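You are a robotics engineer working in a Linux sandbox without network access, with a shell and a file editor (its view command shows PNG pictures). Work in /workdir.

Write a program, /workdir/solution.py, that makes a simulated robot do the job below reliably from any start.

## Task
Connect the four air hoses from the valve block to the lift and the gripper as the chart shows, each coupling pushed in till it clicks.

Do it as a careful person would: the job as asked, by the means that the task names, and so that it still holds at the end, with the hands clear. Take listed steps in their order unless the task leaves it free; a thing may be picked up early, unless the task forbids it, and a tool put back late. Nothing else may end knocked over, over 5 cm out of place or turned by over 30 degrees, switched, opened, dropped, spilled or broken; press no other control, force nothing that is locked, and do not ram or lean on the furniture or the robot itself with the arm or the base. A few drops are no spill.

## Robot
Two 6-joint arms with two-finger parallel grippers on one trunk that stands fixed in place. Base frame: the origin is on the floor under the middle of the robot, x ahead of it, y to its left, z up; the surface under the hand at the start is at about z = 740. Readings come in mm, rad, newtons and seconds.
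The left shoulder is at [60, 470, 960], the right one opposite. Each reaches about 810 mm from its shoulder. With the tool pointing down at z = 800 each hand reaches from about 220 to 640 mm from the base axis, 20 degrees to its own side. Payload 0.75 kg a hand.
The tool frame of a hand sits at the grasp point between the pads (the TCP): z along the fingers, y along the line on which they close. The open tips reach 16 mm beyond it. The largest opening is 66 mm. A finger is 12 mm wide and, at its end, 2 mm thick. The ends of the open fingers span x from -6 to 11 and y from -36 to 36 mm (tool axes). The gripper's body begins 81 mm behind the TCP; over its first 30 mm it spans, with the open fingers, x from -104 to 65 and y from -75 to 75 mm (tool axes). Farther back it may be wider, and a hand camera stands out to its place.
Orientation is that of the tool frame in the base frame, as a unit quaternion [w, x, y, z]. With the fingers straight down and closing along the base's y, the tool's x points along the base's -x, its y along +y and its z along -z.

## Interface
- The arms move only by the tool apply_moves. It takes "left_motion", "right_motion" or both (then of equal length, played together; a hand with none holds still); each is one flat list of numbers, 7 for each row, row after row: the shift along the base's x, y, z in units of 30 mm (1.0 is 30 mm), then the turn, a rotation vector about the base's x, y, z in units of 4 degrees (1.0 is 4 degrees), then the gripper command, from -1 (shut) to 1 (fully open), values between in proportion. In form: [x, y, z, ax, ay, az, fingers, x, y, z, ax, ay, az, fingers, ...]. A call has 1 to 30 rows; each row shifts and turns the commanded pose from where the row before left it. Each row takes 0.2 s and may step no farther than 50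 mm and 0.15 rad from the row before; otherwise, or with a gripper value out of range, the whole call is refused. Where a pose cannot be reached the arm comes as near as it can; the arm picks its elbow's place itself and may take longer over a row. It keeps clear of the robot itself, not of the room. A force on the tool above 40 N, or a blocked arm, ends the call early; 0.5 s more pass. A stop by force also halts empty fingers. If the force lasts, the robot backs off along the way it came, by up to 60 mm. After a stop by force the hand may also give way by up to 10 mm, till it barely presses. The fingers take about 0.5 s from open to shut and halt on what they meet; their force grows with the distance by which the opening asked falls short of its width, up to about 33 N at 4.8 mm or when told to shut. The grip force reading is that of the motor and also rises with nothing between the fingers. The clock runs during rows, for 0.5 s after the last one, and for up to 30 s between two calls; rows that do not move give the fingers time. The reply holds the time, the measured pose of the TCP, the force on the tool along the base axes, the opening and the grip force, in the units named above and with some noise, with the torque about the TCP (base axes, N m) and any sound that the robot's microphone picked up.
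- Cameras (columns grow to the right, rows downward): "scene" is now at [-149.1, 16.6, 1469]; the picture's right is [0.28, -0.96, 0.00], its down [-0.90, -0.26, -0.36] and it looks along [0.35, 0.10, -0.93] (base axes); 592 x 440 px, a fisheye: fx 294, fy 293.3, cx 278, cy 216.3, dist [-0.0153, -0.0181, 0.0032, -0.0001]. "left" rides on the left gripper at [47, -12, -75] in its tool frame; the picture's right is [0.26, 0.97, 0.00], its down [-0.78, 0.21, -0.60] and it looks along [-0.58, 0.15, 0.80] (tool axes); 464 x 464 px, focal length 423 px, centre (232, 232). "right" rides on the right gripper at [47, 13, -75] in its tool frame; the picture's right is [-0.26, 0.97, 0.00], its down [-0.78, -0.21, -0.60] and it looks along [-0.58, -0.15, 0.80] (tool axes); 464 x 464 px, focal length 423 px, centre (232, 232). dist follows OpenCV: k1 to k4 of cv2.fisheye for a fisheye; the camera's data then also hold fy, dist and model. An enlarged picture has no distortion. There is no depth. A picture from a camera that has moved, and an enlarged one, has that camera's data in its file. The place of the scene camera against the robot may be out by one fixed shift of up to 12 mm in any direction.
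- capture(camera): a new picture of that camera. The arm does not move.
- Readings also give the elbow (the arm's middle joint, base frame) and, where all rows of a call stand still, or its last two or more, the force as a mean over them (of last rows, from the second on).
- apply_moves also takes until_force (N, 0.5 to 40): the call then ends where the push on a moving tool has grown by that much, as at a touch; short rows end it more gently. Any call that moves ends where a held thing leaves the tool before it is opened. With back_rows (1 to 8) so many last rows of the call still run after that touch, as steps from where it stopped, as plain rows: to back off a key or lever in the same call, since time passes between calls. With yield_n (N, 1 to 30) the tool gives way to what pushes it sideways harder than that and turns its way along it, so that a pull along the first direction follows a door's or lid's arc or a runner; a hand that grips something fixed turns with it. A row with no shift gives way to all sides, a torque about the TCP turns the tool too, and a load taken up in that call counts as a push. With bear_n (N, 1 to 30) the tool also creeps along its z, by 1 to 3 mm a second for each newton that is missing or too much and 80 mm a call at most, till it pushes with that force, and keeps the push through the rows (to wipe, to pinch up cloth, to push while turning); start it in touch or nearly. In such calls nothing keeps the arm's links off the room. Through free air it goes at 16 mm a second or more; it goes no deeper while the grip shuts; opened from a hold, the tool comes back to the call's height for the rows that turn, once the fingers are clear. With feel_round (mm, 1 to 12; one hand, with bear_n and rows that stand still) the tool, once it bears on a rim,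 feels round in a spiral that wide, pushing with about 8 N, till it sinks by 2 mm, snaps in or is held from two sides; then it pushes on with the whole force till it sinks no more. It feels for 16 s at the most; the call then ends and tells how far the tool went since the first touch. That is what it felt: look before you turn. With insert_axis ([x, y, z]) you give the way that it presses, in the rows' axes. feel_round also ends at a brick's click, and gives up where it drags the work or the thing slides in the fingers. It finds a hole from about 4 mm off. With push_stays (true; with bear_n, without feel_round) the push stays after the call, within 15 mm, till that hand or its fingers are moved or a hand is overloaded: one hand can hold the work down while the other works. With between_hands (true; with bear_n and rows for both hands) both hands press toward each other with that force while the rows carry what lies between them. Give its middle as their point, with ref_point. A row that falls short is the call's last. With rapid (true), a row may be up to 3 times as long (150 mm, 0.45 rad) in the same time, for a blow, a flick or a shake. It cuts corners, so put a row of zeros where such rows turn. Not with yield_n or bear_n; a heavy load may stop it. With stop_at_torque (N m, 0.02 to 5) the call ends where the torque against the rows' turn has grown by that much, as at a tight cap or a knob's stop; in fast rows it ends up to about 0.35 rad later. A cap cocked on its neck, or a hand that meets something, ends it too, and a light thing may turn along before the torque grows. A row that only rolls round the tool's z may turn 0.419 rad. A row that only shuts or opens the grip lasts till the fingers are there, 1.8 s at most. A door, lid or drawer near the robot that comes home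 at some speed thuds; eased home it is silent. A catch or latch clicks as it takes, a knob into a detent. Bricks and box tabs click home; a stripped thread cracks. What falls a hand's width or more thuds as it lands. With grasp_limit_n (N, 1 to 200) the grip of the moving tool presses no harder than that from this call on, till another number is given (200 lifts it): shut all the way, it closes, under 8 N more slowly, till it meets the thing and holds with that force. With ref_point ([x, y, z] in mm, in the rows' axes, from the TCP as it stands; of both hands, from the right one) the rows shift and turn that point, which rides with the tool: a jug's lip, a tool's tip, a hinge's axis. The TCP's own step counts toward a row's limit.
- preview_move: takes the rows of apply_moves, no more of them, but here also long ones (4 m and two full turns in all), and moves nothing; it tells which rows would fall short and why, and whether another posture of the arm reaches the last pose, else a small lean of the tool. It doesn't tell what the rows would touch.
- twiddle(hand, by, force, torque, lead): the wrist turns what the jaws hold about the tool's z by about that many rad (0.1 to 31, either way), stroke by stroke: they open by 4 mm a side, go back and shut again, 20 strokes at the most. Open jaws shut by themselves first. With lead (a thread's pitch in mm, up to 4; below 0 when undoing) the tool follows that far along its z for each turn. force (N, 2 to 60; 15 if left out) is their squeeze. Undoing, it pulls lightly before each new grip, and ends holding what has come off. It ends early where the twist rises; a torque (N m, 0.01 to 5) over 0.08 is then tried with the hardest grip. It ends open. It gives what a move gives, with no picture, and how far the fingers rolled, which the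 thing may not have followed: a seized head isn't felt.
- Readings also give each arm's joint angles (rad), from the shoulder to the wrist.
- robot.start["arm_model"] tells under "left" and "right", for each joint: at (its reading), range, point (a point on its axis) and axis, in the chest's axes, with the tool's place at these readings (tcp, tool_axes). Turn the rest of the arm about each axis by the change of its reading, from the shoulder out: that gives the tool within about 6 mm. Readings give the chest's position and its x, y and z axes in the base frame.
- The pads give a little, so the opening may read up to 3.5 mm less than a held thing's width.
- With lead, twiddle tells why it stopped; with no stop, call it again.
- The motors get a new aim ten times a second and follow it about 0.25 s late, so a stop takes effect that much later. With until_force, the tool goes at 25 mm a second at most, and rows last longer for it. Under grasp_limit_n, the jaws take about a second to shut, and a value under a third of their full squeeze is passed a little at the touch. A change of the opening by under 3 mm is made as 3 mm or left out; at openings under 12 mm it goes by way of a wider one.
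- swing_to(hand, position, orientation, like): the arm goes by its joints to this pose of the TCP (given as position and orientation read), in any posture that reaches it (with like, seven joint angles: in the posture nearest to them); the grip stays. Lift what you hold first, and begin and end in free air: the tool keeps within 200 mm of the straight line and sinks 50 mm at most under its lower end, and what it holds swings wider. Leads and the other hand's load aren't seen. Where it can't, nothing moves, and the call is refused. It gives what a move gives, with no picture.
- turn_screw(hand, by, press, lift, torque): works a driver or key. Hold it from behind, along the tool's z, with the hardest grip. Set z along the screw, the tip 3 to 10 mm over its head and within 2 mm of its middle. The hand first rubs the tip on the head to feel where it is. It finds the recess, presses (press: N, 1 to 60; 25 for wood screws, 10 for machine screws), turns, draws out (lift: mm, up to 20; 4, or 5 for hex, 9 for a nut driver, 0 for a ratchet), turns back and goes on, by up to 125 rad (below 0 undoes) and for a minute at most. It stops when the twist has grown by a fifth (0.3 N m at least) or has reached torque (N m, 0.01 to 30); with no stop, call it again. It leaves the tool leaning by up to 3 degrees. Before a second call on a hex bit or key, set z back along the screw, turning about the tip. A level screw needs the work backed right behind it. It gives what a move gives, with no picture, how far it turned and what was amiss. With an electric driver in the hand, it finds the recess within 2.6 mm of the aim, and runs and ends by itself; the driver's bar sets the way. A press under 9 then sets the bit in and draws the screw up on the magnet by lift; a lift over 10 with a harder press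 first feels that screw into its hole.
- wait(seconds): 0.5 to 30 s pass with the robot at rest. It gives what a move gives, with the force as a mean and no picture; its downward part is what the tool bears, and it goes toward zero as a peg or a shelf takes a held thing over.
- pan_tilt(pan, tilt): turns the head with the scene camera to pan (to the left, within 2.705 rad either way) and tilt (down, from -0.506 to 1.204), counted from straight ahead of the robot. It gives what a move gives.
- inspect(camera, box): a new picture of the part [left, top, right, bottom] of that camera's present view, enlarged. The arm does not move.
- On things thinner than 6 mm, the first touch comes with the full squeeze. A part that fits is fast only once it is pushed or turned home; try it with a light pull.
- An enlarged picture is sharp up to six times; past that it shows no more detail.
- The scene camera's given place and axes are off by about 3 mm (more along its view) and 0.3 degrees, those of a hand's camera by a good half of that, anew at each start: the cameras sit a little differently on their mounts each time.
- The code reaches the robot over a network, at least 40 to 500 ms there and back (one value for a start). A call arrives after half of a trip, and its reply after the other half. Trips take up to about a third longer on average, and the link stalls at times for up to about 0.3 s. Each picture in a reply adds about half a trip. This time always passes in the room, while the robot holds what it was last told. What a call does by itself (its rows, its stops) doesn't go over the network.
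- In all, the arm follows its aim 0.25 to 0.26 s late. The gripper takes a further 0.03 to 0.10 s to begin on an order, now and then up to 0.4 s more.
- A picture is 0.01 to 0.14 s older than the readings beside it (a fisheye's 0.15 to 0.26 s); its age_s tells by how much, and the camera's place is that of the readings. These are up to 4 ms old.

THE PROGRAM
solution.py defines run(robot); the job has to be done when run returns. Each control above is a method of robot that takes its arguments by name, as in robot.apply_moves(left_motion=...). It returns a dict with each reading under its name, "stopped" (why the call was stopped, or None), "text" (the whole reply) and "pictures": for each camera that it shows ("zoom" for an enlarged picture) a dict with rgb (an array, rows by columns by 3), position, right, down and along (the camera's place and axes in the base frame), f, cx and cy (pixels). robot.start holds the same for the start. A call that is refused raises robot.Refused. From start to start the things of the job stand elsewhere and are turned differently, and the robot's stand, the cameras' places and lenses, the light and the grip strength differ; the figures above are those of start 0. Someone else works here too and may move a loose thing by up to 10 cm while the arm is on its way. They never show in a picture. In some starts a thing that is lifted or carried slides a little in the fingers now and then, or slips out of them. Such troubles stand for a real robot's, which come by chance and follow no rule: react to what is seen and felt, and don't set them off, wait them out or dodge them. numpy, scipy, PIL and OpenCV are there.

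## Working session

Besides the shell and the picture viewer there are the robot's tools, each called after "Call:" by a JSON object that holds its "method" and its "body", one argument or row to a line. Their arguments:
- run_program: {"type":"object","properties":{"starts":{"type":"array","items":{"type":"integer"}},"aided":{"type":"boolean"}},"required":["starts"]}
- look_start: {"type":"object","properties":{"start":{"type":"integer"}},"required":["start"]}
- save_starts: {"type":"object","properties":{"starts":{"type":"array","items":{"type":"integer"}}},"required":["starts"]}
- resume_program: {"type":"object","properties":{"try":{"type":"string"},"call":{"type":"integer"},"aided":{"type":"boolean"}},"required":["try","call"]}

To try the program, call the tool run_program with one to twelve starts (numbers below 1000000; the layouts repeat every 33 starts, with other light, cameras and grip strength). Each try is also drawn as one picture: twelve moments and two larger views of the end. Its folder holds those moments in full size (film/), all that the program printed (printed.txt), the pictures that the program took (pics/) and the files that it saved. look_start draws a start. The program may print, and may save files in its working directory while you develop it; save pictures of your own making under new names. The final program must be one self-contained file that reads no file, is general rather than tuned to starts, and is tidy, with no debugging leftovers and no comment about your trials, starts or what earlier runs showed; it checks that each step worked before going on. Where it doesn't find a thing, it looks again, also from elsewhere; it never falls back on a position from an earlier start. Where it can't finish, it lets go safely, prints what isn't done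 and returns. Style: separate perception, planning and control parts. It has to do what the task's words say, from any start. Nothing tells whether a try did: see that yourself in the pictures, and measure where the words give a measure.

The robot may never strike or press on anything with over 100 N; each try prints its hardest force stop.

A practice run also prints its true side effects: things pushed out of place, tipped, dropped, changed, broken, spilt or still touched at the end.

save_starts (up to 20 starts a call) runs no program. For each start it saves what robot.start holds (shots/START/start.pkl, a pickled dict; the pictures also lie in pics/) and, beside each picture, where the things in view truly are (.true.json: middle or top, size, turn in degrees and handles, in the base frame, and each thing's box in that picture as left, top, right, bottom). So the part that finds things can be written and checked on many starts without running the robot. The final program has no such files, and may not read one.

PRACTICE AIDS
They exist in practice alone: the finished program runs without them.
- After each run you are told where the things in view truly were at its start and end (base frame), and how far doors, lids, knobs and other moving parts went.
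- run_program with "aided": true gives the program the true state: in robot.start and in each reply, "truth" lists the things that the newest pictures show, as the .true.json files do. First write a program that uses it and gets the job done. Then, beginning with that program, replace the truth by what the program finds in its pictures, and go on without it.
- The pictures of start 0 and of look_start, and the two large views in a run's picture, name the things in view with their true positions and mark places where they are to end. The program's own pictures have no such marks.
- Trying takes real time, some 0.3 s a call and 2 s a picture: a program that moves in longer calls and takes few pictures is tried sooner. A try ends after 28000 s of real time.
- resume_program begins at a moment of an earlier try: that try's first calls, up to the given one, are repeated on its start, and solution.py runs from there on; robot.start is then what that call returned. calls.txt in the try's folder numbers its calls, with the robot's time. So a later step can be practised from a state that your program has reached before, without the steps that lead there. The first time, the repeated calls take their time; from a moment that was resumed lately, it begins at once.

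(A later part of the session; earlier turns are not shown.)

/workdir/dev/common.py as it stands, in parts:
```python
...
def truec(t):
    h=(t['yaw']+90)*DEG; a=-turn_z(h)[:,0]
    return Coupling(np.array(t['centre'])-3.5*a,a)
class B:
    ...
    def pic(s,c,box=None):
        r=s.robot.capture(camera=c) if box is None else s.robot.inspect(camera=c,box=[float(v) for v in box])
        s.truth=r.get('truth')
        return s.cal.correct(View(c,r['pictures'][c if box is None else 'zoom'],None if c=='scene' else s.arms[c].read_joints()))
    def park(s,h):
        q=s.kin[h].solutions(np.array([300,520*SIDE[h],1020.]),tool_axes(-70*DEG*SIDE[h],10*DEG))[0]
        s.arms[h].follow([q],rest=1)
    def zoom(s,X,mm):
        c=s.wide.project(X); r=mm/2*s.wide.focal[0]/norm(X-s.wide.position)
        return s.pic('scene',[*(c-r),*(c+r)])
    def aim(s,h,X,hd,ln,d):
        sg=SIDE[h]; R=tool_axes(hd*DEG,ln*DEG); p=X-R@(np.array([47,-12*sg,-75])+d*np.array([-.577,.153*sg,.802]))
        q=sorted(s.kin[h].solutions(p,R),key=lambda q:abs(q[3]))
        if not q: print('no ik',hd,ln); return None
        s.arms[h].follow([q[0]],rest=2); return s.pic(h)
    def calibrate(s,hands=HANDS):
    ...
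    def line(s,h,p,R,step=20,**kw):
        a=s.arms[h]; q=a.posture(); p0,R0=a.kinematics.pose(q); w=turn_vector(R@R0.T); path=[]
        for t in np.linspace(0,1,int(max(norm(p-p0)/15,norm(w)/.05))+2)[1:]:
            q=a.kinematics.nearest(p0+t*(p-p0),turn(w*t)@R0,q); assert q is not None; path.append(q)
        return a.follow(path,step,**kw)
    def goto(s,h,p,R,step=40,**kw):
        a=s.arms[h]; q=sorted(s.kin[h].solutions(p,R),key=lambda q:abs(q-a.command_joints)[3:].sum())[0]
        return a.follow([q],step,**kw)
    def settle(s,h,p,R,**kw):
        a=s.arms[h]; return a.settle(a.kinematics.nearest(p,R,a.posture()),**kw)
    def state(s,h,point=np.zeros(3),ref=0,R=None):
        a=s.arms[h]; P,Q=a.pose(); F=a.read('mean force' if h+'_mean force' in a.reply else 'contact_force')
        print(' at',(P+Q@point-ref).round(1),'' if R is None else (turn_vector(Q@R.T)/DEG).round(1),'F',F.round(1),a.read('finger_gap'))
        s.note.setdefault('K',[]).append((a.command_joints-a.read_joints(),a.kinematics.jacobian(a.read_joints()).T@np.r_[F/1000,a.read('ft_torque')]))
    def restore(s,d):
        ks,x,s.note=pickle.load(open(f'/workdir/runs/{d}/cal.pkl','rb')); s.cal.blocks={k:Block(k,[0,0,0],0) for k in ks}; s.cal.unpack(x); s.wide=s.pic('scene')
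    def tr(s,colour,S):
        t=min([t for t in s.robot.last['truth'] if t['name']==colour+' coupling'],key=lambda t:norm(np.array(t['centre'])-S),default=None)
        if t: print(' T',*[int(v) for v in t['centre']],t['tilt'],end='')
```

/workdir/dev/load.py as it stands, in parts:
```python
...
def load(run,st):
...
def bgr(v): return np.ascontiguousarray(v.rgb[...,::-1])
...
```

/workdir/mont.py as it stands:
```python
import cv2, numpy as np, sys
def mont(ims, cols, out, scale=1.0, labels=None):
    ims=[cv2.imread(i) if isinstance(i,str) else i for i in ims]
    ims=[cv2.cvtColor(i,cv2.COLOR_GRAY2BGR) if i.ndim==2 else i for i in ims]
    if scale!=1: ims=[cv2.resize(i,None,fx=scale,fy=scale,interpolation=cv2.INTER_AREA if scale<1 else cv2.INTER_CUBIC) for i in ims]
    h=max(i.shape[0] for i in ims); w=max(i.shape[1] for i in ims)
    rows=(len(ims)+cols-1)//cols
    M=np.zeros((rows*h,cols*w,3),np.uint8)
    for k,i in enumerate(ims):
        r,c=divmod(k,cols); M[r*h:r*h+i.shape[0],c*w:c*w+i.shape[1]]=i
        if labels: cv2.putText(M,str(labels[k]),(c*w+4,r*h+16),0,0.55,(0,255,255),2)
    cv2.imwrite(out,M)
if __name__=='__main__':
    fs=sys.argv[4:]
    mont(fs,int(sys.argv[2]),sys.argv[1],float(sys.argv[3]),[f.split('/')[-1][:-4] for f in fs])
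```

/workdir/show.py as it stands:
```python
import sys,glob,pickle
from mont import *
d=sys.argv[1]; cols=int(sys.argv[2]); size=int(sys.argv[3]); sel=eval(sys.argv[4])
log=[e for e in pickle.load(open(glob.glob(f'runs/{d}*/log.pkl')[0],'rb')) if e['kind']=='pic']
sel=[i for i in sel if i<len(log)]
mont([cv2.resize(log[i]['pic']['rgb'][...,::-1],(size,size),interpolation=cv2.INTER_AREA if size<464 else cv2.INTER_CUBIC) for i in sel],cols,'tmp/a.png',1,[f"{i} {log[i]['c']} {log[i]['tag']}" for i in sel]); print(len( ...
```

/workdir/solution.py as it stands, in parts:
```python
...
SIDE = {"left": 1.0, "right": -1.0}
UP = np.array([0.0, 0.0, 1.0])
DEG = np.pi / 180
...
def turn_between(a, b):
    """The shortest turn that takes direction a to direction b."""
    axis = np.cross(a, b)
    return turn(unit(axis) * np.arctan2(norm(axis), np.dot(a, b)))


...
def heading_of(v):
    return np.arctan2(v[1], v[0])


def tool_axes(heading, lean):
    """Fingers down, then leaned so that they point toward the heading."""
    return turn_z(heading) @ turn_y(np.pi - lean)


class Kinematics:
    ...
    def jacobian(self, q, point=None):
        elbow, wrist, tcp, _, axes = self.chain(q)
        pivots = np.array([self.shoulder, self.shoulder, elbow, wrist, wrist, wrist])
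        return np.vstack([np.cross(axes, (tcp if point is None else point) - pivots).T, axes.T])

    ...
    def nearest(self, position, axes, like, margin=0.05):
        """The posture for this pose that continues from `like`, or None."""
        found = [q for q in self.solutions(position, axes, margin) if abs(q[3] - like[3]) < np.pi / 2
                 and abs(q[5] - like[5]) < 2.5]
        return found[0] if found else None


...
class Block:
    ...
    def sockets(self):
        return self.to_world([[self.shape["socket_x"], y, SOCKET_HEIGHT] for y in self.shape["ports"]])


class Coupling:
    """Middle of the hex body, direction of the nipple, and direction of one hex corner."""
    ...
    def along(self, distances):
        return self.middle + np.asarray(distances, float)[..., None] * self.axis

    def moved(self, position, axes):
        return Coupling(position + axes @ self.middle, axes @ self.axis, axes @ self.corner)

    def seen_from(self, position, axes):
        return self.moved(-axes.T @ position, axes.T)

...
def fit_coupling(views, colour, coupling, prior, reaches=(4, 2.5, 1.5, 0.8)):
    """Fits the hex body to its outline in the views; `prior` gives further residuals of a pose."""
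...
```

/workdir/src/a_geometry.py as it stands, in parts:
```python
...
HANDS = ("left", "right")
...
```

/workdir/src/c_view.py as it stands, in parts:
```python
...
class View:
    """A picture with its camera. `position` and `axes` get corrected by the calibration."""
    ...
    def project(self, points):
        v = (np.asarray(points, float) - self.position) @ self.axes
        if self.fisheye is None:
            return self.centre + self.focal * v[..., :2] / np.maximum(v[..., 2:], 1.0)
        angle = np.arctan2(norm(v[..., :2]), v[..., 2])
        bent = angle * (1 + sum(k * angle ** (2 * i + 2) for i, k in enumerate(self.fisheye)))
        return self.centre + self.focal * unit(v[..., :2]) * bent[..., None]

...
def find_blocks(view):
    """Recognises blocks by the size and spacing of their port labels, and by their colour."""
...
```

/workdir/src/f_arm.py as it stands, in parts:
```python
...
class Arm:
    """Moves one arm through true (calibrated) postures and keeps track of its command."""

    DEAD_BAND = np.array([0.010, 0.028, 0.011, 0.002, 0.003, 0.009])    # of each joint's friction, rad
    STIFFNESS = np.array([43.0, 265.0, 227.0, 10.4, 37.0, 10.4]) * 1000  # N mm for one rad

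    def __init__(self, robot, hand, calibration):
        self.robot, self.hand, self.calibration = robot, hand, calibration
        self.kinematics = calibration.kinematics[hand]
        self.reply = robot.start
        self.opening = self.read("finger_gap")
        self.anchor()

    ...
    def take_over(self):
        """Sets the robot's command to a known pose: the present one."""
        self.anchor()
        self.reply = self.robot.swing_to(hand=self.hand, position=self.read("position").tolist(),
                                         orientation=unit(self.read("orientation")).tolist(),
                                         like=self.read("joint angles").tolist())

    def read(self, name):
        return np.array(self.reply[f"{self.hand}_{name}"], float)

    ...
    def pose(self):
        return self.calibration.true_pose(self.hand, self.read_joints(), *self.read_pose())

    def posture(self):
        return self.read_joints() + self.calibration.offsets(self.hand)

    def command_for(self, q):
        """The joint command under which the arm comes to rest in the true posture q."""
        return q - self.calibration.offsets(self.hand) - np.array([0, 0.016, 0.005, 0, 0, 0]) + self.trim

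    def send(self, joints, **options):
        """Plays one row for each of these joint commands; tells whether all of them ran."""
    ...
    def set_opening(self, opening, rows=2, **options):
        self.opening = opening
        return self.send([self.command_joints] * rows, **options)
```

Call:
{"method": "run_program", "body": {
  "starts": [0],
  "aided": true
}}

```text
start 0: the program ran to its end; ended at 116 s after 68 calls; force stops 0; side effects: none; picture: runs/015_start0/film.png
truly, at the start (base frame, mm): yellow hose middle [364.0, 342.0, 743.0]; yellow coupling middle [267.0, 397.0, 746.0], turned -106.0 degrees; yellow coupling middle [252.0, 347.0, 746.0], turned -106.0 degrees; green hose middle [367.0, -253.0, 743.0]; green coupling middle [262.0, -213.0, 746.0], turned -98.0 degrees; green coupling middle [255.0, -264.0, 746.0], turned -98.0 degrees; blue hose middle [485.0, 265.0, 743.0]; blue coupling middle [374.0, 274.0, 746.0], turned -81.0 degrees; blue coupling middle [382.0, 223.0, 746.0], turned -81.0 degrees; red hose middle [530.0, -354.0, 743.0]; red coupling middle [419.0, -352.0, 746.0], turned -78.0 degrees; red coupling middle [429.0, -403.0, 746.0], turned -78.0 degrees
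truly, at the end (base frame, mm): yellow hose middle [364.0, 342.0, 743.0]; yellow coupling middle [267.0, 397.0, 746.0], turned -106.0 degrees; yellow coupling middle [252.0, 347.0, 746.0], turned -106.0 degrees; green hose middle [367.0, -253.0, 743.0]; green coupling middle [262.0, -213.0, 746.0], turned -98.0 degrees; green coupling middle [255.0, -264.0, 746.0], turned -98.0 degrees; blue hose middle [513.0, -34.0, 816.0]; blue coupling middle [484.0, 35.0, 813.0], turned -160.0 degrees; blue coupling middle [395.0, -37.0, 754.0], turned -84.0 degrees; red hose middle [530.0, -354.0, 743.0]; red coupling middle [419.0, -352.0, 746.0], turned -78.0 degrees; red coupling middle [429.0, -403.0, 746.0], turned -78.0 degrees; hose chart middle [745.0, 66.0, 873.0], turned -101.0 degrees
-1.37] [ 0.86  5.72 -5.23 -1.05  2.43  0.07]
     miss [1.73 0.26 1.41] [-0.85 -4.81 -0.3  -2.98 -3.14  0.73]
     miss [-1.04  0.49 -1.21] [-0.51  4.16 -0.37  0.35  3.02  0.  ]
     miss [ 0.9  -0.44  1.67] [ 0.18 -2.84 -2.58 -0.5   2.79  2.16]
 at [-0.5  0.   0.9] [ 0.2  0.2 -0. ] F [-5.8  3.4  4.5] 33.8
{'middle': array([ 0.33,  0.  , 12.99]), 'axis': array([0.82, 0.  , 0.58]), 'corner': array([-0.58,  0.  ,  0.82])}
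held [ 0.15 -0.33 12.83] [ 0.81 -0.02  0.58] [22.92 -0.75 29.11]
held [ 0.36 -0.23 13.12] [0.82 0.01 0.58] [23.24  0.06 29.26]
[ 0.56  0.76  1.42  1.28  0.75 -1.83]
held [ 1.71  0.09 13.24] [ 0.82 -0.02  0.58] [24.59 -0.34 29.37]
     miss [-1.82  0.71 -5.85] [  1.09   8.56  -0.82 -10.64   0.74   4.78]
     miss [ 0.29  0.63 -2.99] [ -0.05   5.33  -3.95 -10.16  -1.96   6.47]
     miss [ 0.64 -0.31  0.81] [-0.06 -0.46  0.32  6.99 -1.82 -3.21]
     miss [ 0.36 -0.52  1.07] [ 1.59 -2.83  1.26  0.91 -5.43 -2.06]
     miss [-1.15 -0.79  0.98] [ 0.51 -0.54  0.15  3.61  6.01 -0.63]
 at [-1.4 -1.   6.9] [-0.3  0.2 -0.2] F [-2.2  1.5  1.6] 12.4
 at [-1.4 -1.   6.9] [-0.3  0.2 -0.2] F [-2.1  1.5  1.7] 12.4
 at [-1.4 -1.1  6.8] [-0.3  0.2 -0.2] F [-1.7  1.1  1.6] 12.4
call 50
 T 482 37 822 2 at [-1.5 -0.3  1.5] [-0.   0.3 -0.3] F [-1.1  1.2  1.6] 12.4
 T 482 36 820 1 at [-1.6 -0.6 -0.1] [-0.1  0.3 -0.1] F [-5.   4.   4.8] 12.4
 T 484 35 818 1 at [ 0.8 -2.2 -2.8] [-0.4  0.  -0. ] F [-2.2  1.5  4.3] 12.4
2 T 484 35 814 1 at [ 0.6 -2.2 -6.7] [-0.2 -0.6 -0.4] F [-1.7  0.4  6.9] 12.4
4 T 484 35 813 1 at [ 0.4 -2.2 -7.1] [ 0.4 -1.3 -1.2] F [-2.2  0.3  9.4] 12.4
6 T 484 34 812 2 at [ 0.4 -2.2 -8. ] [ 0.9 -2.  -1.6] F [ 0.7 -1.4 12.3] 12.4
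8 T 483 34 812 2 at [ 0.2 -2.  -8.1] [ 1.2 -2.4 -1.9] F [ 1.9 -4.  13. ] 12.4
10 T 483 34 812 3 at [ 0.7 -1.8 -8.5] [ 2.  -3.2 -2.9] F [ 1.3 -3.8 16.4] 12.4
12 T 483 34 812 4 at [ 0.7 -1.6 -8.7] [ 2.6 -3.9 -3.3] F [ 3.6 -6.  18.2] 12.4
14 T 483 34 812 4 at [ 0.5 -0.6 -8.5] [ 3.1 -4.4 -3.6] F [ 4.7 -8.  19.6] 12.4
16 T 483 35 812 4 at [ 0.5  0.  -8.8] [ 3.5 -4.9 -4. ] F [ 5.1 -7.6 23.6] 12.4
18 T 483 36 812 4 at [ 1.2  1.  -9.4] [ 3.8 -5.4 -4.5] F [ 4.3 -6.8 26.8] 12.4
20 T 482 36 812 5 at [ 1.4  1.5 -9.6] [ 4.3 -6.  -4.7] F [ 5.7 -8.9 28.6] 12.6
22 T 483 36 812 5 at [  2.2   5.2 -13.8] [ 5.8 -7.  -5.5] F [  9.5 -12.7  25. ] 12.6
   ! 66 115.0 stopped in row 5 (left hand): the held thing left the tool; the commanded pose is now the measured one
24 T 484 35 813 1 at [  1.1  19.4 -33.4] [ 8.4 -6.9 -6.4] F [ 6.3 -7.2 22.5] 0.0
```

```bash
cd /workdir && head -12 runs/015_start0/printed.txt | cut -c1-400; cat > tmp/t.py <<'E'
import sys; sys.path.insert(0,'dev')
from load import *
K=np.array(pickle.load(open(f'runs/015_start0/cal.pkl','rb'))[2]['K'])[1:-1]
for k in K: print((k[0]*1000).round(),k[1])
print([np.polyfit(K[:,0,j],K[:,1,j],1) for j in range(6)])
E
python3 tmp/t.py
```

```text
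True True True True True True True True 
{'low': array([-3.05, -1.82,  0.03, -3.05, -1.83, -3.05]), 'high': array([3.05, 1.22, 3.11, 3.05, 2.2 , 3.05]), 'shoulder': array([ 60., 470., 960.]), 'upper': np.float64(305.8505026969875), 'fore': np.float64(300.03463133445115), 'hand': np.float64(199.74856695355794), 'sign': array([-1.,  1.,  1., -1.,  1., -1.]), 'crank': np.float64(0.19598587869809334)}
     miss [-1.22  0.09 -3.17] [ 0.93  5.94  2.32  0.14 -5.15 -1.19]
     miss [ 0.18 -0.24 -1.37] [ 0.86  5.72 -5.23 -1.05  2.43  0.07]
     miss [1.73 0.26 1.41] [-0.85 -4.81 -0.3  -2.98 -3.14  0.73]
     miss [-1.04  0.49 -1.21] [-0.51  4.16 -0.37  0.35  3.02  0.  ]
     miss [ 0.9  -0.44  1.67] [ 0.18 -2.84 -2.58 -0.5   2.79  2.16]
 at [-0.5  0.   0.9] [ 0.2  0.2 -0. ] F [-5.8  3.4  4.5] 33.8
{'middle': array([ 0.33,  0.  , 12.99]), 'axis': array([0.82, 0.  , 0.58]), 'corner': array([-0.58,  0.  ,  0.82])}
held [ 0.15 -0.33 12.83] [ 0.81 -0.02  0.58] [22.92 -0.75 29.11]
held [ 0.36 -0.23 13.12] [0.82 0.01 0.58] [23.24  0.06 29.26]
[ 0.56  0.76  1.42  1.28  0.75 -1.83]
[  2. -10.  -8.   7.  -1.  -8.] [ 0.3  -0.57  0.28 -0.04  0.45  0.02]
[  2. -10.  -8.   7.  -1.  -8.] [ 0.22 -0.67  0.2  -0.04  0.38  0.02]
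[  2. -10.  -8.   6.  -1.  -8.] [ 0.24 -0.64  0.1  -0.03  0.33  0.01]
[  2.  -8.  -8.  13.  -5. -15.] [-0.05 -0.72 -0.05  0.03  0.24  0.02]
[  2.  -5.  -8.  15.  -6. -21.] [ 0.45 -1.9   0.38 -0.06  1.04  0.04]
[  2.  -6.  -1.  11.  -5. -18.] [ 0.32 -2.13 -0.59  0.24  0.6   0.03]
[ 0. -1.  2. -6. -6. -9.] [ 0.6  -3.85 -1.78  0.75  0.85  0.07]
[-2.  3. 10. -7. -9. -9.] [ 0.88 -5.28 -2.52  0.98  1.07  0.02]
[ -4.   8.  14. -19.  -7.  -6.] [ 0.33 -7.41 -4.44  1.61  0.78  0.07]
[ -6.  14.  17. -32.  -8.  -4.] [ 0.83 -8.26 -5.52  2.01  0.6   0.04]
[ -8.  18.  28. -26. -11.  -8.] [  1.1  -10.28  -6.55   2.35   0.94  -0.03]
[-11.  25.  31. -32.  -7.  -8.] [  0.97 -11.77  -8.08   2.86   0.62   0.03]
[-12.  33.  33. -39.  -8. -10.] [  1.26 -12.87  -9.17   3.23   0.37   0.05]
[-13.  39.  36. -50.  -9.  -7.] [  0.91 -15.19 -10.49   3.62   0.42   0.08]
[-12.  44.  40. -61. -11.  -2.] [  1.05 -16.83 -11.12   3.9    0.85   0.14]
[-14.  50.  43. -71. -10.  -1.] [  1.3  -18.24 -12.45   4.35   0.68   0.15]
[-15.  54.  45. -59.  -3.  -2.] [  1.4  -16.93 -12.95   4.09  -0.3   -0.07]
[array([-58.3 ,   0.42]), array([-280.91,   -3.92]), array([-238.65,   -1.4 ]), array([-56.82,   0.62]), array([-52.83,   0.25]), array([2.37, 0.06])]
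```

```bash
cd /workdir && sed -i 's/\[43.0, 265.0, 227.0, 10.4, 37.0, 10.4\]/[58.0, 280.0, 240.0, 57.0, 57.0, 57.0]/' src/f_arm.py && cp exp.py tmp/exp15.py && cat > exp.py <<'E'
def main(b):
    b.restore('015_start0'); h='left'; a=b.arms[h]; n=b.note; S,R=n['S'],n['R']; held=Coupling(**n['held']); n['K']=[]
    a.command_joints=n['cmd']; a.command=a.kinematics.pose(n['cmd']); a.trim=n['trim']; a.opening=0
    S=S+[.6,-2.2,0]
    for z in (1,-3,-8):
        b.line(h,S+[0,0,z]-R@held.tip,R,1.2,rest=3); b.tr('blue',S); b.state(h,held.tip,S,R)
    b.pic(h)
    def push(f):
        P,Q=a.pose(); z=(P+Q@held.tip-S)[2]
        q=a.kinematics.nearest(S+[0,0,z]-R@held.tip,R,a.posture())
        cmd=a.command_for(q)-a.kinematics.jacobian(q,S)[2]*f/Arm.STIFFNESS
        a.send([(a.command_joints+cmd)/2]+[cmd]*4); print(f,end=''); b.tr('blue',S); b.state(h,held.tip,S,R)
    for f in [3,6,8,10,12,13,14,15,16,17,18,19,20,22,24,26]:
        push(f)
        if 'heard' in a.reply['text'] or a.reply['stopped']: break
    b.pic(h); b.zoom(S+[0,0,15],110)
    for f in [f/2,0,-3,-6,-9,-12,-15,-5,0]: push(f)
    a.set_opening(30); b.state(h,held.tip,S,R); b.pic(h)
E
cat src/*.py dev/common.py exp.py > solution.py
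```

```text
(no output)
```

Call:
{"method": "resume_program", "body": {
  "try": "015_start0",
  "call": 50,
  "aided": true
}}

```text
start 0: the program ran to its end; ended at 126 s after 26 calls; force stops 0; side effects: none; picture: runs/016_start0/film.png
truly, at the start (base frame, mm): yellow hose middle [364.0, 342.0, 743.0]; yellow coupling middle [267.0, 397.0, 746.0], turned -106.0 degrees; yellow coupling middle [252.0, 347.0, 746.0], turned -106.0 degrees; green hose middle [367.0, -253.0, 743.0]; green coupling middle [262.0, -213.0, 746.0], turned -98.0 degrees; green coupling middle [255.0, -264.0, 746.0], turned -98.0 degrees; blue hose middle [485.0, 265.0, 743.0]; blue coupling middle [374.0, 274.0, 746.0], turned -81.0 degrees; blue coupling middle [382.0, 223.0, 746.0], turned -81.0 degrees; red hose middle [530.0, -354.0, 743.0]; red coupling middle [419.0, -352.0, 746.0], turned -78.0 degrees; red coupling middle [429.0, -403.0, 746.0], turned -78.0 degrees
truly, at the end (base frame, mm): yellow hose middle [364.0, 342.0, 743.0]; yellow coupling middle [267.0, 397.0, 746.0], turned -106.0 degrees; yellow coupling middle [252.0, 347.0, 746.0], turned -106.0 degrees; green hose middle [367.0, -253.0, 743.0]; green coupling middle [262.0, -213.0, 746.0], turned -98.0 degrees; green coupling middle [255.0, -264.0, 746.0], turned -98.0 degrees; blue hose middle [512.0, -36.0, 815.0]; blue coupling middle [484.0, 35.0, 808.0], turned -175.0 degrees; blue coupling middle [396.0, -37.0, 754.0], turned -83.0 degrees; red hose middle [530.0, -354.0, 743.0]; red coupling middle [419.0, -352.0, 746.0], turned -78.0 degrees; red coupling middle [429.0, -403.0, 746.0], turned -78.0 degrees; hose chart middle [745.0, 66.0, 873.0], turned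 -101.0 degrees
 T 484 37 821 2 at [-0.8  2.2  0.1] [0.2 0.1 0.1] F [-4.5  3.2  1.7] 12.4
 T 484 35 819 1 at [-0.1  0.1 -1.5] [-0.1  0.   0.1] F [-3.5  2.1  2.9] 12.4
 T 484 35 817 1 at [ 0.3 -0.4 -3.2] [-0.2 -0.2 -0.1] F [-6.9  6.9  7.6] 12.4
3 T 484 35 817 1 at [ 0.2 -0.2 -3.5] [-0.1 -0.1 -0.1] F [-3.8  2.8  5.7] 12.4
6 T 484 35 816 1 at [ 0.1 -0.1 -4.4] [ 0.1 -0.2 -0.1] F [-2.6  2.7  7.9] 12.4
8 T 484 35 813 1 at [ 0.   0.  -7.2] [ 0.1 -0.1 -0.2] F [-3.4  3.3 10.4] 12.4
10 T 484 35 813 1 at [ 0.4 -0.  -8. ] [-0.  -0.2 -0. ] F [-0.8  2.4 12.7] 12.4
12 T 484 35 812 1 at [ 0.3 -0.  -8.8] [ 0.1 -0.2 -0.2] F [-4.5  4.2 16.7] 12.4
13 T 484 35 812 1 at [ 0.3 -0.1 -9. ] [ 0.1 -0.2 -0.2] F [-5.4  5.9 18. ] 12.4
14 T 484 35 811 1 at [ 0.3  0.  -9.1] [ 0.1 -0.2 -0.3] F [-3.   2.9 16.9] 12.4
   ! 13 108.5 heard: snap
15 T 484 35 808 1 at [ -0.2   0.3 -12.9] [ 0.2 -0.3 -0.2] F [-0.4  0.4 15.7] 12.4
7.5 T 484 35 808 1 at [  0.    0.1 -13.1] [ 0.  -0.3 -0.3] F [-3.9  5.  12.1] 12.4
0 T 484 35 808 1 at [  0.1   0.  -13.1] [ 0.  -0.4 -0.5] F [-2.9  3.3  3.3] 12.4
-3 T 484 35 808 1 at [ -0.1   0.  -13.1] [-0.2 -0.2 -0.2] F [0.8 1.7 0.7] 12.4
-6 T 484 35 808 1 at [ -0.2  -0.1 -13.1] [-0.2  0.  -0.2] F [-2.8  1.2 -2. ] 12.4
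-9 T 484 35 808 1 at [ -0.2  -0.1 -13.1] [-0.2  0.1 -0.2] F [-3.5  3.4 -5.3] 12.4
-12 T 484 35 808 1 at [ -0.2  -0.1 -13.1] [-0.1  0.2 -0.1] F [-1.4  2.5 -7.7] 12.4
-15 T 484 35 808 1 at [ -0.1  -0.1 -12.8] [-0.2  0.4 -0. ] F [-4.4  5.2 -9.7] 12.4
-5 T 484 35 808 1 at [ -0.1  -0.  -12.6] [-0.2  0.  -0.4] F [-2.   3.6 -0.7] 12.4
0 T 484 35 808 1 at [ -0.1  -0.  -12.5] [-0.2  0.  -0.4] F [-3.2  3.6  3.9] 12.4
 at [  1.    0.3 -13.2] [ 0.  -0.3 -0.3] F [-1.6  1.7  1.8] 30.4
```

```bash
cd /workdir && cat > exp.py <<'E'
def main(b):
    T=[t for t in b.robot.start['truth'] if t['name']=='blue coupling']; c=truec(max(T,key=lambda t:t['centre'][1]))
    b.calibrate(['left']); h='left'; a=b.arms[h]
    V=[b.aim(h,c.middle,hd,ln,d) for hd,ln,d in [(-80,0,170),(10,-35,170)]]
    c=fit_coupling([v for v in V if v],'blue',c,lambda k:np.r_[k.axis[2]/.02],(8,6,4,2.5,1.5,.8))
    hd=heading_of(-c.axis); R=tool_axes(hd,0); p=c.along(-40)+[0,0,10.3]
    a.opening=26; b.robot.tag='g'
    b.goto(h,p+[0,0,25],R,20); b.settle(h,p+[0,0,6],R,tolerance=1.5); b.line(h,p-[0,0,1],R,2,rest=2); b.state(h,ref=p)
    a.set_opening(0,4); b.state(h,ref=p); b.pic(h)
    b.line(h,p+[0,0,150],R,20,rest=2); b.pic(h); b.zoom(p+[0,0,100],400)
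    b.line(h,np.array([330,250,1120.]),tool_axes(-20*DEG,0),20,rest=2); b.pic(h); b.state(h)
    b.line(h,np.array([330,60,1200.]),tool_axes(-60*DEG,50*DEG),20,rest=2); b.pic(h); b.state(h); b.zoom(np.array([330,60,1000.]),550)
    for w in [.5]*6+[4]+[.5]*4+[10]+[.5]*4+[20]+[.5]*4:
        r=b.robot.wait(seconds=w); print(r['time_s'],[(t['centre'],t['tilt']) for t in r['truth'] if t['name']=='blue coupling'][-1:],end=' ')
    b.zoom(np.array([330,60,1000.]),550)
E
cat src/*.py dev/common.py exp.py > solution.py; ls tmp; python3 - <<'E'
import json
for s in range(33):
    d=json.load(open(f'/workdir/shots/{s}/pics/000_scene.true.json'))['things']
    print(s,{t['name'] for t in d if 'hose' not in t['name'] and 'coupling' not in t['name']},end=' ')
E
```

```text
a.png
ba.pkl
cams.pkl
dim.py
exp15.py
fr.py
k1.py
m1.py
m2.py
m3.py
m4.py
m5.py
m6.py
m7.py
m8.py
s0.png
s1.png
s2.png
t.py
v.py
v2.py
views.pkl
x.pkl
0 set() 1 set() 2 set() 3 set() 4 set() 5 set() 6 set() 7 set() 8 set() 9 set() 10 set() 11 set() 12 set() 13 set() 14 set() 15 set() 16 {'notebook'} 17 set() 18 set() 19 set() 20 set() 21 set() 22 set() 23 set() 24 set() 25 set() 26 set() 27 set() 28 set() 29 set() 30 set() 31 set() 32 set() 
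```

Call:
{"method": "run_program", "body": {
  "starts": [0],
  "aided": true
}}

```text
start 0: the program ran to its end; ended at 123 s after 61 calls; force stops 0; side effects: air blue hose is still touched; picture: runs/017_start0/film.png
truly, at the start (base frame, mm): yellow hose middle [364.0, 342.0, 743.0]; yellow coupling middle [267.0, 397.0, 746.0], turned -106.0 degrees; yellow coupling middle [252.0, 347.0, 746.0], turned -106.0 degrees; green hose middle [367.0, -253.0, 743.0]; green coupling middle [262.0, -213.0, 746.0], turned -98.0 degrees; green coupling middle [255.0, -264.0, 746.0], turned -98.0 degrees; blue hose middle [485.0, 265.0, 743.0]; blue coupling middle [374.0, 274.0, 746.0], turned -81.0 degrees; blue coupling middle [382.0, 223.0, 746.0], turned -81.0 degrees; red hose middle [530.0, -354.0, 743.0]; red coupling middle [419.0, -352.0, 746.0], turned -78.0 degrees; red coupling middle [429.0, -403.0, 746.0], turned -78.0 degrees
truly, at the end (base frame, mm): yellow hose middle [364.0, 342.0, 743.0]; yellow coupling middle [267.0, 397.0, 746.0], turned -106.0 degrees; yellow coupling middle [252.0, 347.0, 746.0], turned -106.0 degrees; green hose middle [367.0, -253.0, 743.0]; green coupling middle [262.0, -213.0, 746.0], turned -98.0 degrees; green coupling middle [255.0, -264.0, 746.0], turned -98.0 degrees; blue hose middle [349.0, 28.0, 1045.0]; blue coupling middle [316.0, 81.0, 1153.0], turned -80.0 degrees; blue coupling middle [343.0, 31.0, 852.0], turned -45.0 degrees; red hose middle [530.0, -354.0, 743.0]; red coupling middle [419.0, -352.0, 746.0], turned -78.0 degrees; red coupling middle [429.0, -403.0, 746.0], turned -78.0 degrees
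True True True True True True True True 
     miss [-0.33  0.41 -2.28] [-0.48  5.61 -0.17 -0.31 -2.69 -1.74]
     miss [-0.86 -0.62 -0.67] [ 2.79  1.61  0.37 -1.69 -0.38  5.97]
 at [-0.8  0.8  0.7]  F [-1.4  0.3  8. ] 25.8
 at [-0.3  0.4  0.7]  F [-0.9 -0.5  9.5] 2.2
 at [ 332.   253.5 1107.7]  F [ 0.4  0.2 -3. ] 2.2
 at [ 333.8   65.3 1196.6]  F [0.3 0.2 1.8] 2.2
67.0 [([354.0, 12.0, 862.0], 2)] 68.2 [([353.0, 14.0, 860.0], 2)] 69.4 [([351.0, 19.0, 859.0], 2)] 70.6 [([350.0, 22.0, 858.0], 2)] 71.8 [([348.0, 27.0, 857.0], 2)] 72.9 [([348.0, 29.0, 857.0], 2)] 77.6 [([347.0, 35.0, 855.0], 3)] 78.7 [([347.0, 35.0, 855.0], 3)] 79.9 [([347.0, 35.0, 855.0], 3)] 81.1 [([347.0, 34.0, 855.0], 3)] 82.3 [([346.0, 33.0, 854.0], 2)] 92.9 [([343.0, 29.0, 853.0], 2)] 94.1 [([343.0, 30.0, 853.0], 2)] 95.2 [([343.0, 33.0, 853.0], 2)] 96.4 [([343.0, 32.0, 853.0], 2)] 97.5 [([343.0, 32.0, 853.0], 2)] 118.2 [([343.0, 31.0, 852.0], 2)] 119.4 [([343.0, 31.0, 852.0], 2)] 120.5 [([343.0, 31.0, 852.0], 2)] 121.7 [([343.0, 31.0, 852.0], 2)] 122.8 [([343.0, 31.0, 852.0], 2)]
```

```bash
cd /workdir && python3 show.py 017 3 440 "[11,12,13,15,16,17]"; cat > exp.py <<'E'
def main(b):
    s=b
    for h in HANDS: s.arms[h].take_over(); s.park(h)
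    s.robot.pan_tilt(pan=0,tilt=.9); s.wide=s.pic('scene')
    v=s.zoom(np.array([420,0,780.]),700); s.cal.blocks=find_blocks(v)
E
cat > tmp/t.py <<'E'
import sys; sys.path.insert(0,'dev')
from load import *
out=[]
for s in range(33):
    S=pickle.load(open(f'shots/{s}/start.pkl','rb')); v=View('scene',S['pictures']['scene'])
    X,Y=np.meshgrid(np.arange(720,160,-2.5),np.arange(600,-600,-2.5),indexing='ij')
    u=np.float32(v.project(np.dstack([X,Y,X*0+750]))); im=cv2.remap(bgr(v),u[...,0],u[...,1],cv2.INTER_CUBIC)
    for y in(0,): cv2.line(im,(240,0),(240,224),(0,0,255))
    out.append(cv2.convertScaleAbs(im,alpha=150/np.median(im)))
mont(out,4,'tmp/lay.png',1,list(range(33)))
E
python3 tmp/t.py
```

```text
19
```

View /workdir/tmp/a.png

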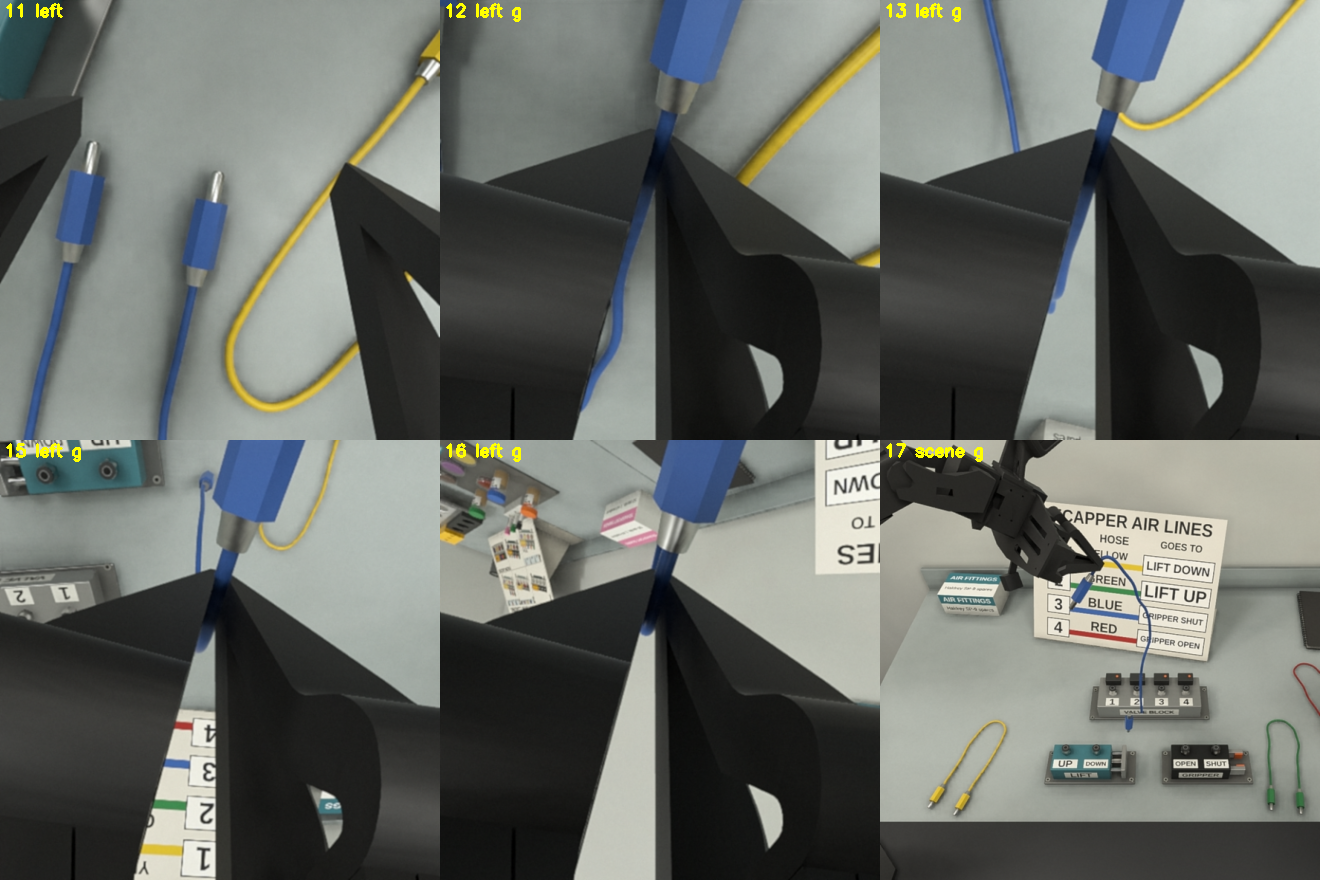

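View /workdir/tmp/lay.png

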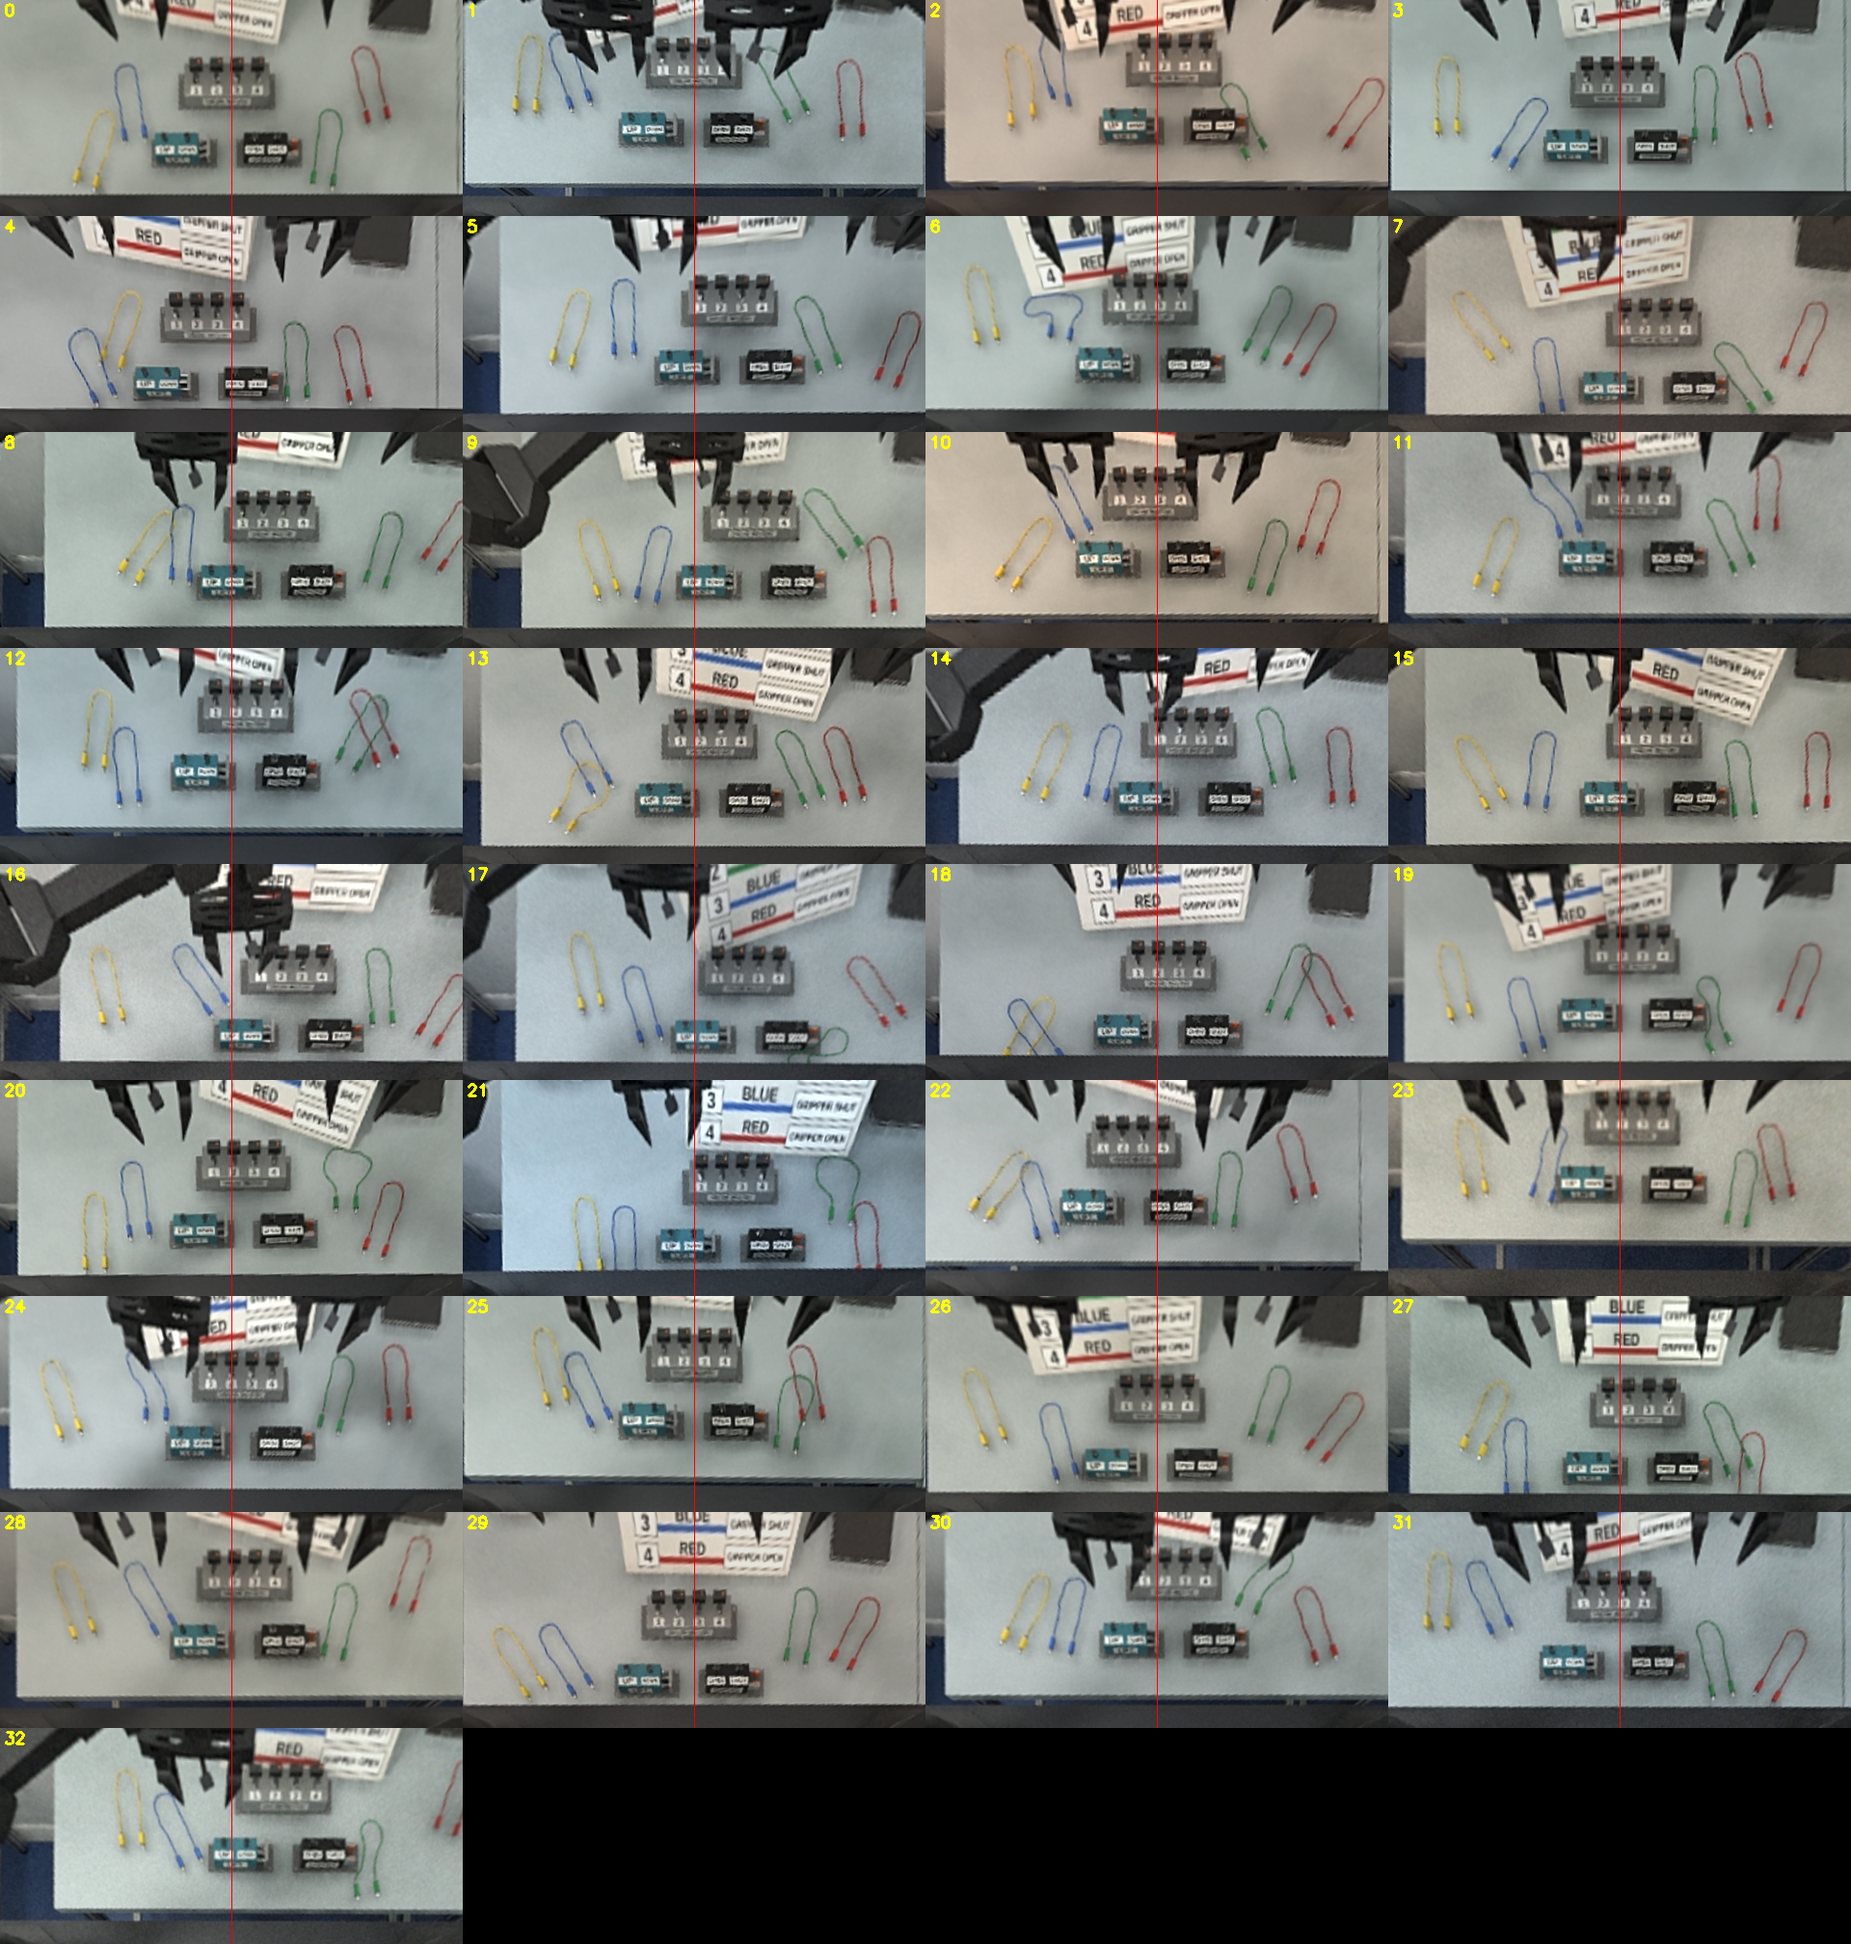

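```bash
cd /workdir && cat >> dev/common.py <<'E'
    def grasp(b,h,col,c,R,G,V,prior,back):
        a=b.arms[h]; a.opening=34
        b.goto(h,c.middle-R@G+back*60,R,30); b.line(h,c.middle-R@G+back*22,R,10,rest=2); V.append(b.pic(h))
        c=fit_coupling(V,col,c,prior,(8,5,3,1.5,.8)); p=c.middle-R@G
        b.settle(h,p+back*8,R,tolerance=1.5); b.line(h,p,R,2,rest=2)
        a.set_opening(0); held=c.seen_from(*a.pose()); held=Coupling(held.middle*[1,0,1],held.axis*[1,0,1],np.array([0,0,1.]))
        v=b.pic(h); w=held.moved(*a.pose())
        k=fit_coupling([v],col,w,lambda k:np.r_[(k.middle-w.middle)/1.5,(k.axis-w.axis)/.04,(k.corner-w.corner)/.05]).seen_from(*a.pose()); print('held',held.middle,k.middle,k.axis,a.read('finger_gap')); return k
    def pick(b,h,col,c):
        V=[b.aim(h,c.middle,hd,ln,d) for hd,ln,d in [(-60*SIDE[h],0,200),(0,-20,200)]]; V=[v for v in V if v]
        flat=lambda k:np.r_[k.axis[2]/.02,(k.middle[2]-746)/2]
        c=fit_coupling(V,col,c,flat,(10,8,6,4,2.5,1.5,.8))
        return b.grasp(h,col,c,tool_axes(heading_of(-c.axis),-33*DEG),np.array([1.5,0,12.5]),V,flat,UP)
    def above(b,h,held,S,hd,dz,step=25,go=None):
        R=tool_axes(hd*DEG,55*DEG); R=turn_between(R@held.axis,-UP)@R; (go or b.goto)(h,S+[0,0,dz]-R@held.tip,R,step,rest=1); return R
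    def insert(b,h,col,held,S,hd):
        a=b.arms[h]; R=b.above(h,held,S,hd,50); b.above(h,held,S,hd,15,10,b.line)
        b.settle(h,S+[0,0,6]-R@held.tip,R,tolerance=1); b.pic(h); print(a.posture())
        b.line(h,S+[0,0,-6]-R@held.tip,R,1.2,rest=2); S0=S
        def push(f):
            nonlocal S
            P,Q=a.pose(); d=P+Q@held.tip-S
            if d[2]<-3 and S is S0: S=S+d*[1,1,0]
            q=a.kinematics.nearest(S+[0,0,d[2]]-R@held.tip,R,a.posture())
            cmd=a.command_for(q)-a.kinematics.jacobian(q,S)[2]*f/Arm.STIFFNESS
            a.send([(a.command_joints+cmd)/2]+[cmd]*3)
        for f in [3,5,8,11,13,15,17,19,21]:
            push(f)
            if 'heard' in a.reply['text'] or a.reply['stopped']: break
        print(f,end=''); b.tr(col,S); b.state(h,held.tip,S0,R); b.zoom(b.cal.blocks['valve'].origin+[-60,0,100],600)
        push(0); a.set_opening(26); P,Q=a.pose()
        b.line(h,P-Q[:,2]*50,Q,12); b.line(h,P-Q[:,2]*120+[0,0,100],Q,30)
E
sed -i '/print(.     miss/d' src/f_arm.py
cat > exp.py <<'E'
def main(b):
    b.calibrate(); B=b.cal.blocks; v=B['valve'].sockets(); l=B['lift'].sockets(); g=B['gripper'].sockets()
    off=np.array([6,-2.5,-1]); mid=B['valve'].origin+[-60,0,60]
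    for col,h,plan in [('blue','left',dict(left=(v[2],-65),right=(g[1],85))),('green','right',dict(right=(v[1],30),left=(l[0],-85))),('yellow','left',dict(right=(l[1],95),left=(v[0],-90))),('red','right',dict(left=(g[0],-95),right=(v[3],90)))]:
        o='left' if h=='right' else 'right'; sg=SIDE[h]; a=b.arms[h]; b.robot.tag=col
        T=[t for t in b.robot.start['truth'] if t['name']==col+' coupling']; c=truec(max(T,key=lambda t:t['centre'][1]*sg)); c.middle+=off
        held={h:b.pick(h,col,c)}; P,Q=a.pose(); b.line(h,P+[0,0,150],Q,25)
        b.goto(h,np.array([330,250*sg,1200.]),tool_axes(-30*sg*DEG,30*DEG),25)
        b.above(h,held[h],np.array([330,50*sg,1270.]),-70*sg,0,15)
        r=b.robot.wait(seconds=25); t=min([t for t in r['truth'] if t['name']==col+' coupling'],key=lambda t:t['centre'][2]); print(t['centre'],t['tilt'])
        c=Coupling(t['centre']+off+[0,0,3.5],-UP); R=tool_axes(70*sg*DEG,55*DEG)
        V=[b.zoom(c.middle,130)]
        held[o]=b.grasp(o,col,c,R,np.array([4,0,9.]),V,lambda k:np.r_[k.axis[:2]/.05],-R[:,2])
        b.above(h,held[h],np.array([380,140*sg,1050.]),-75*sg,0)
        for k in (o,h): b.above(k,held[k],*plan[k],170)
        b.zoom(mid+[0,0,100],600)
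        for k in plan: b.insert(k,col,held[k],*plan[k]); b.park(k)
        b.zoom(mid,520); b.aim(h,mid,-80*sg,35,400); b.park(h); print('call',b.robot.n)
E
cat src/*.py dev/common.py exp.py > solution.py
```

```text
(no output)
```

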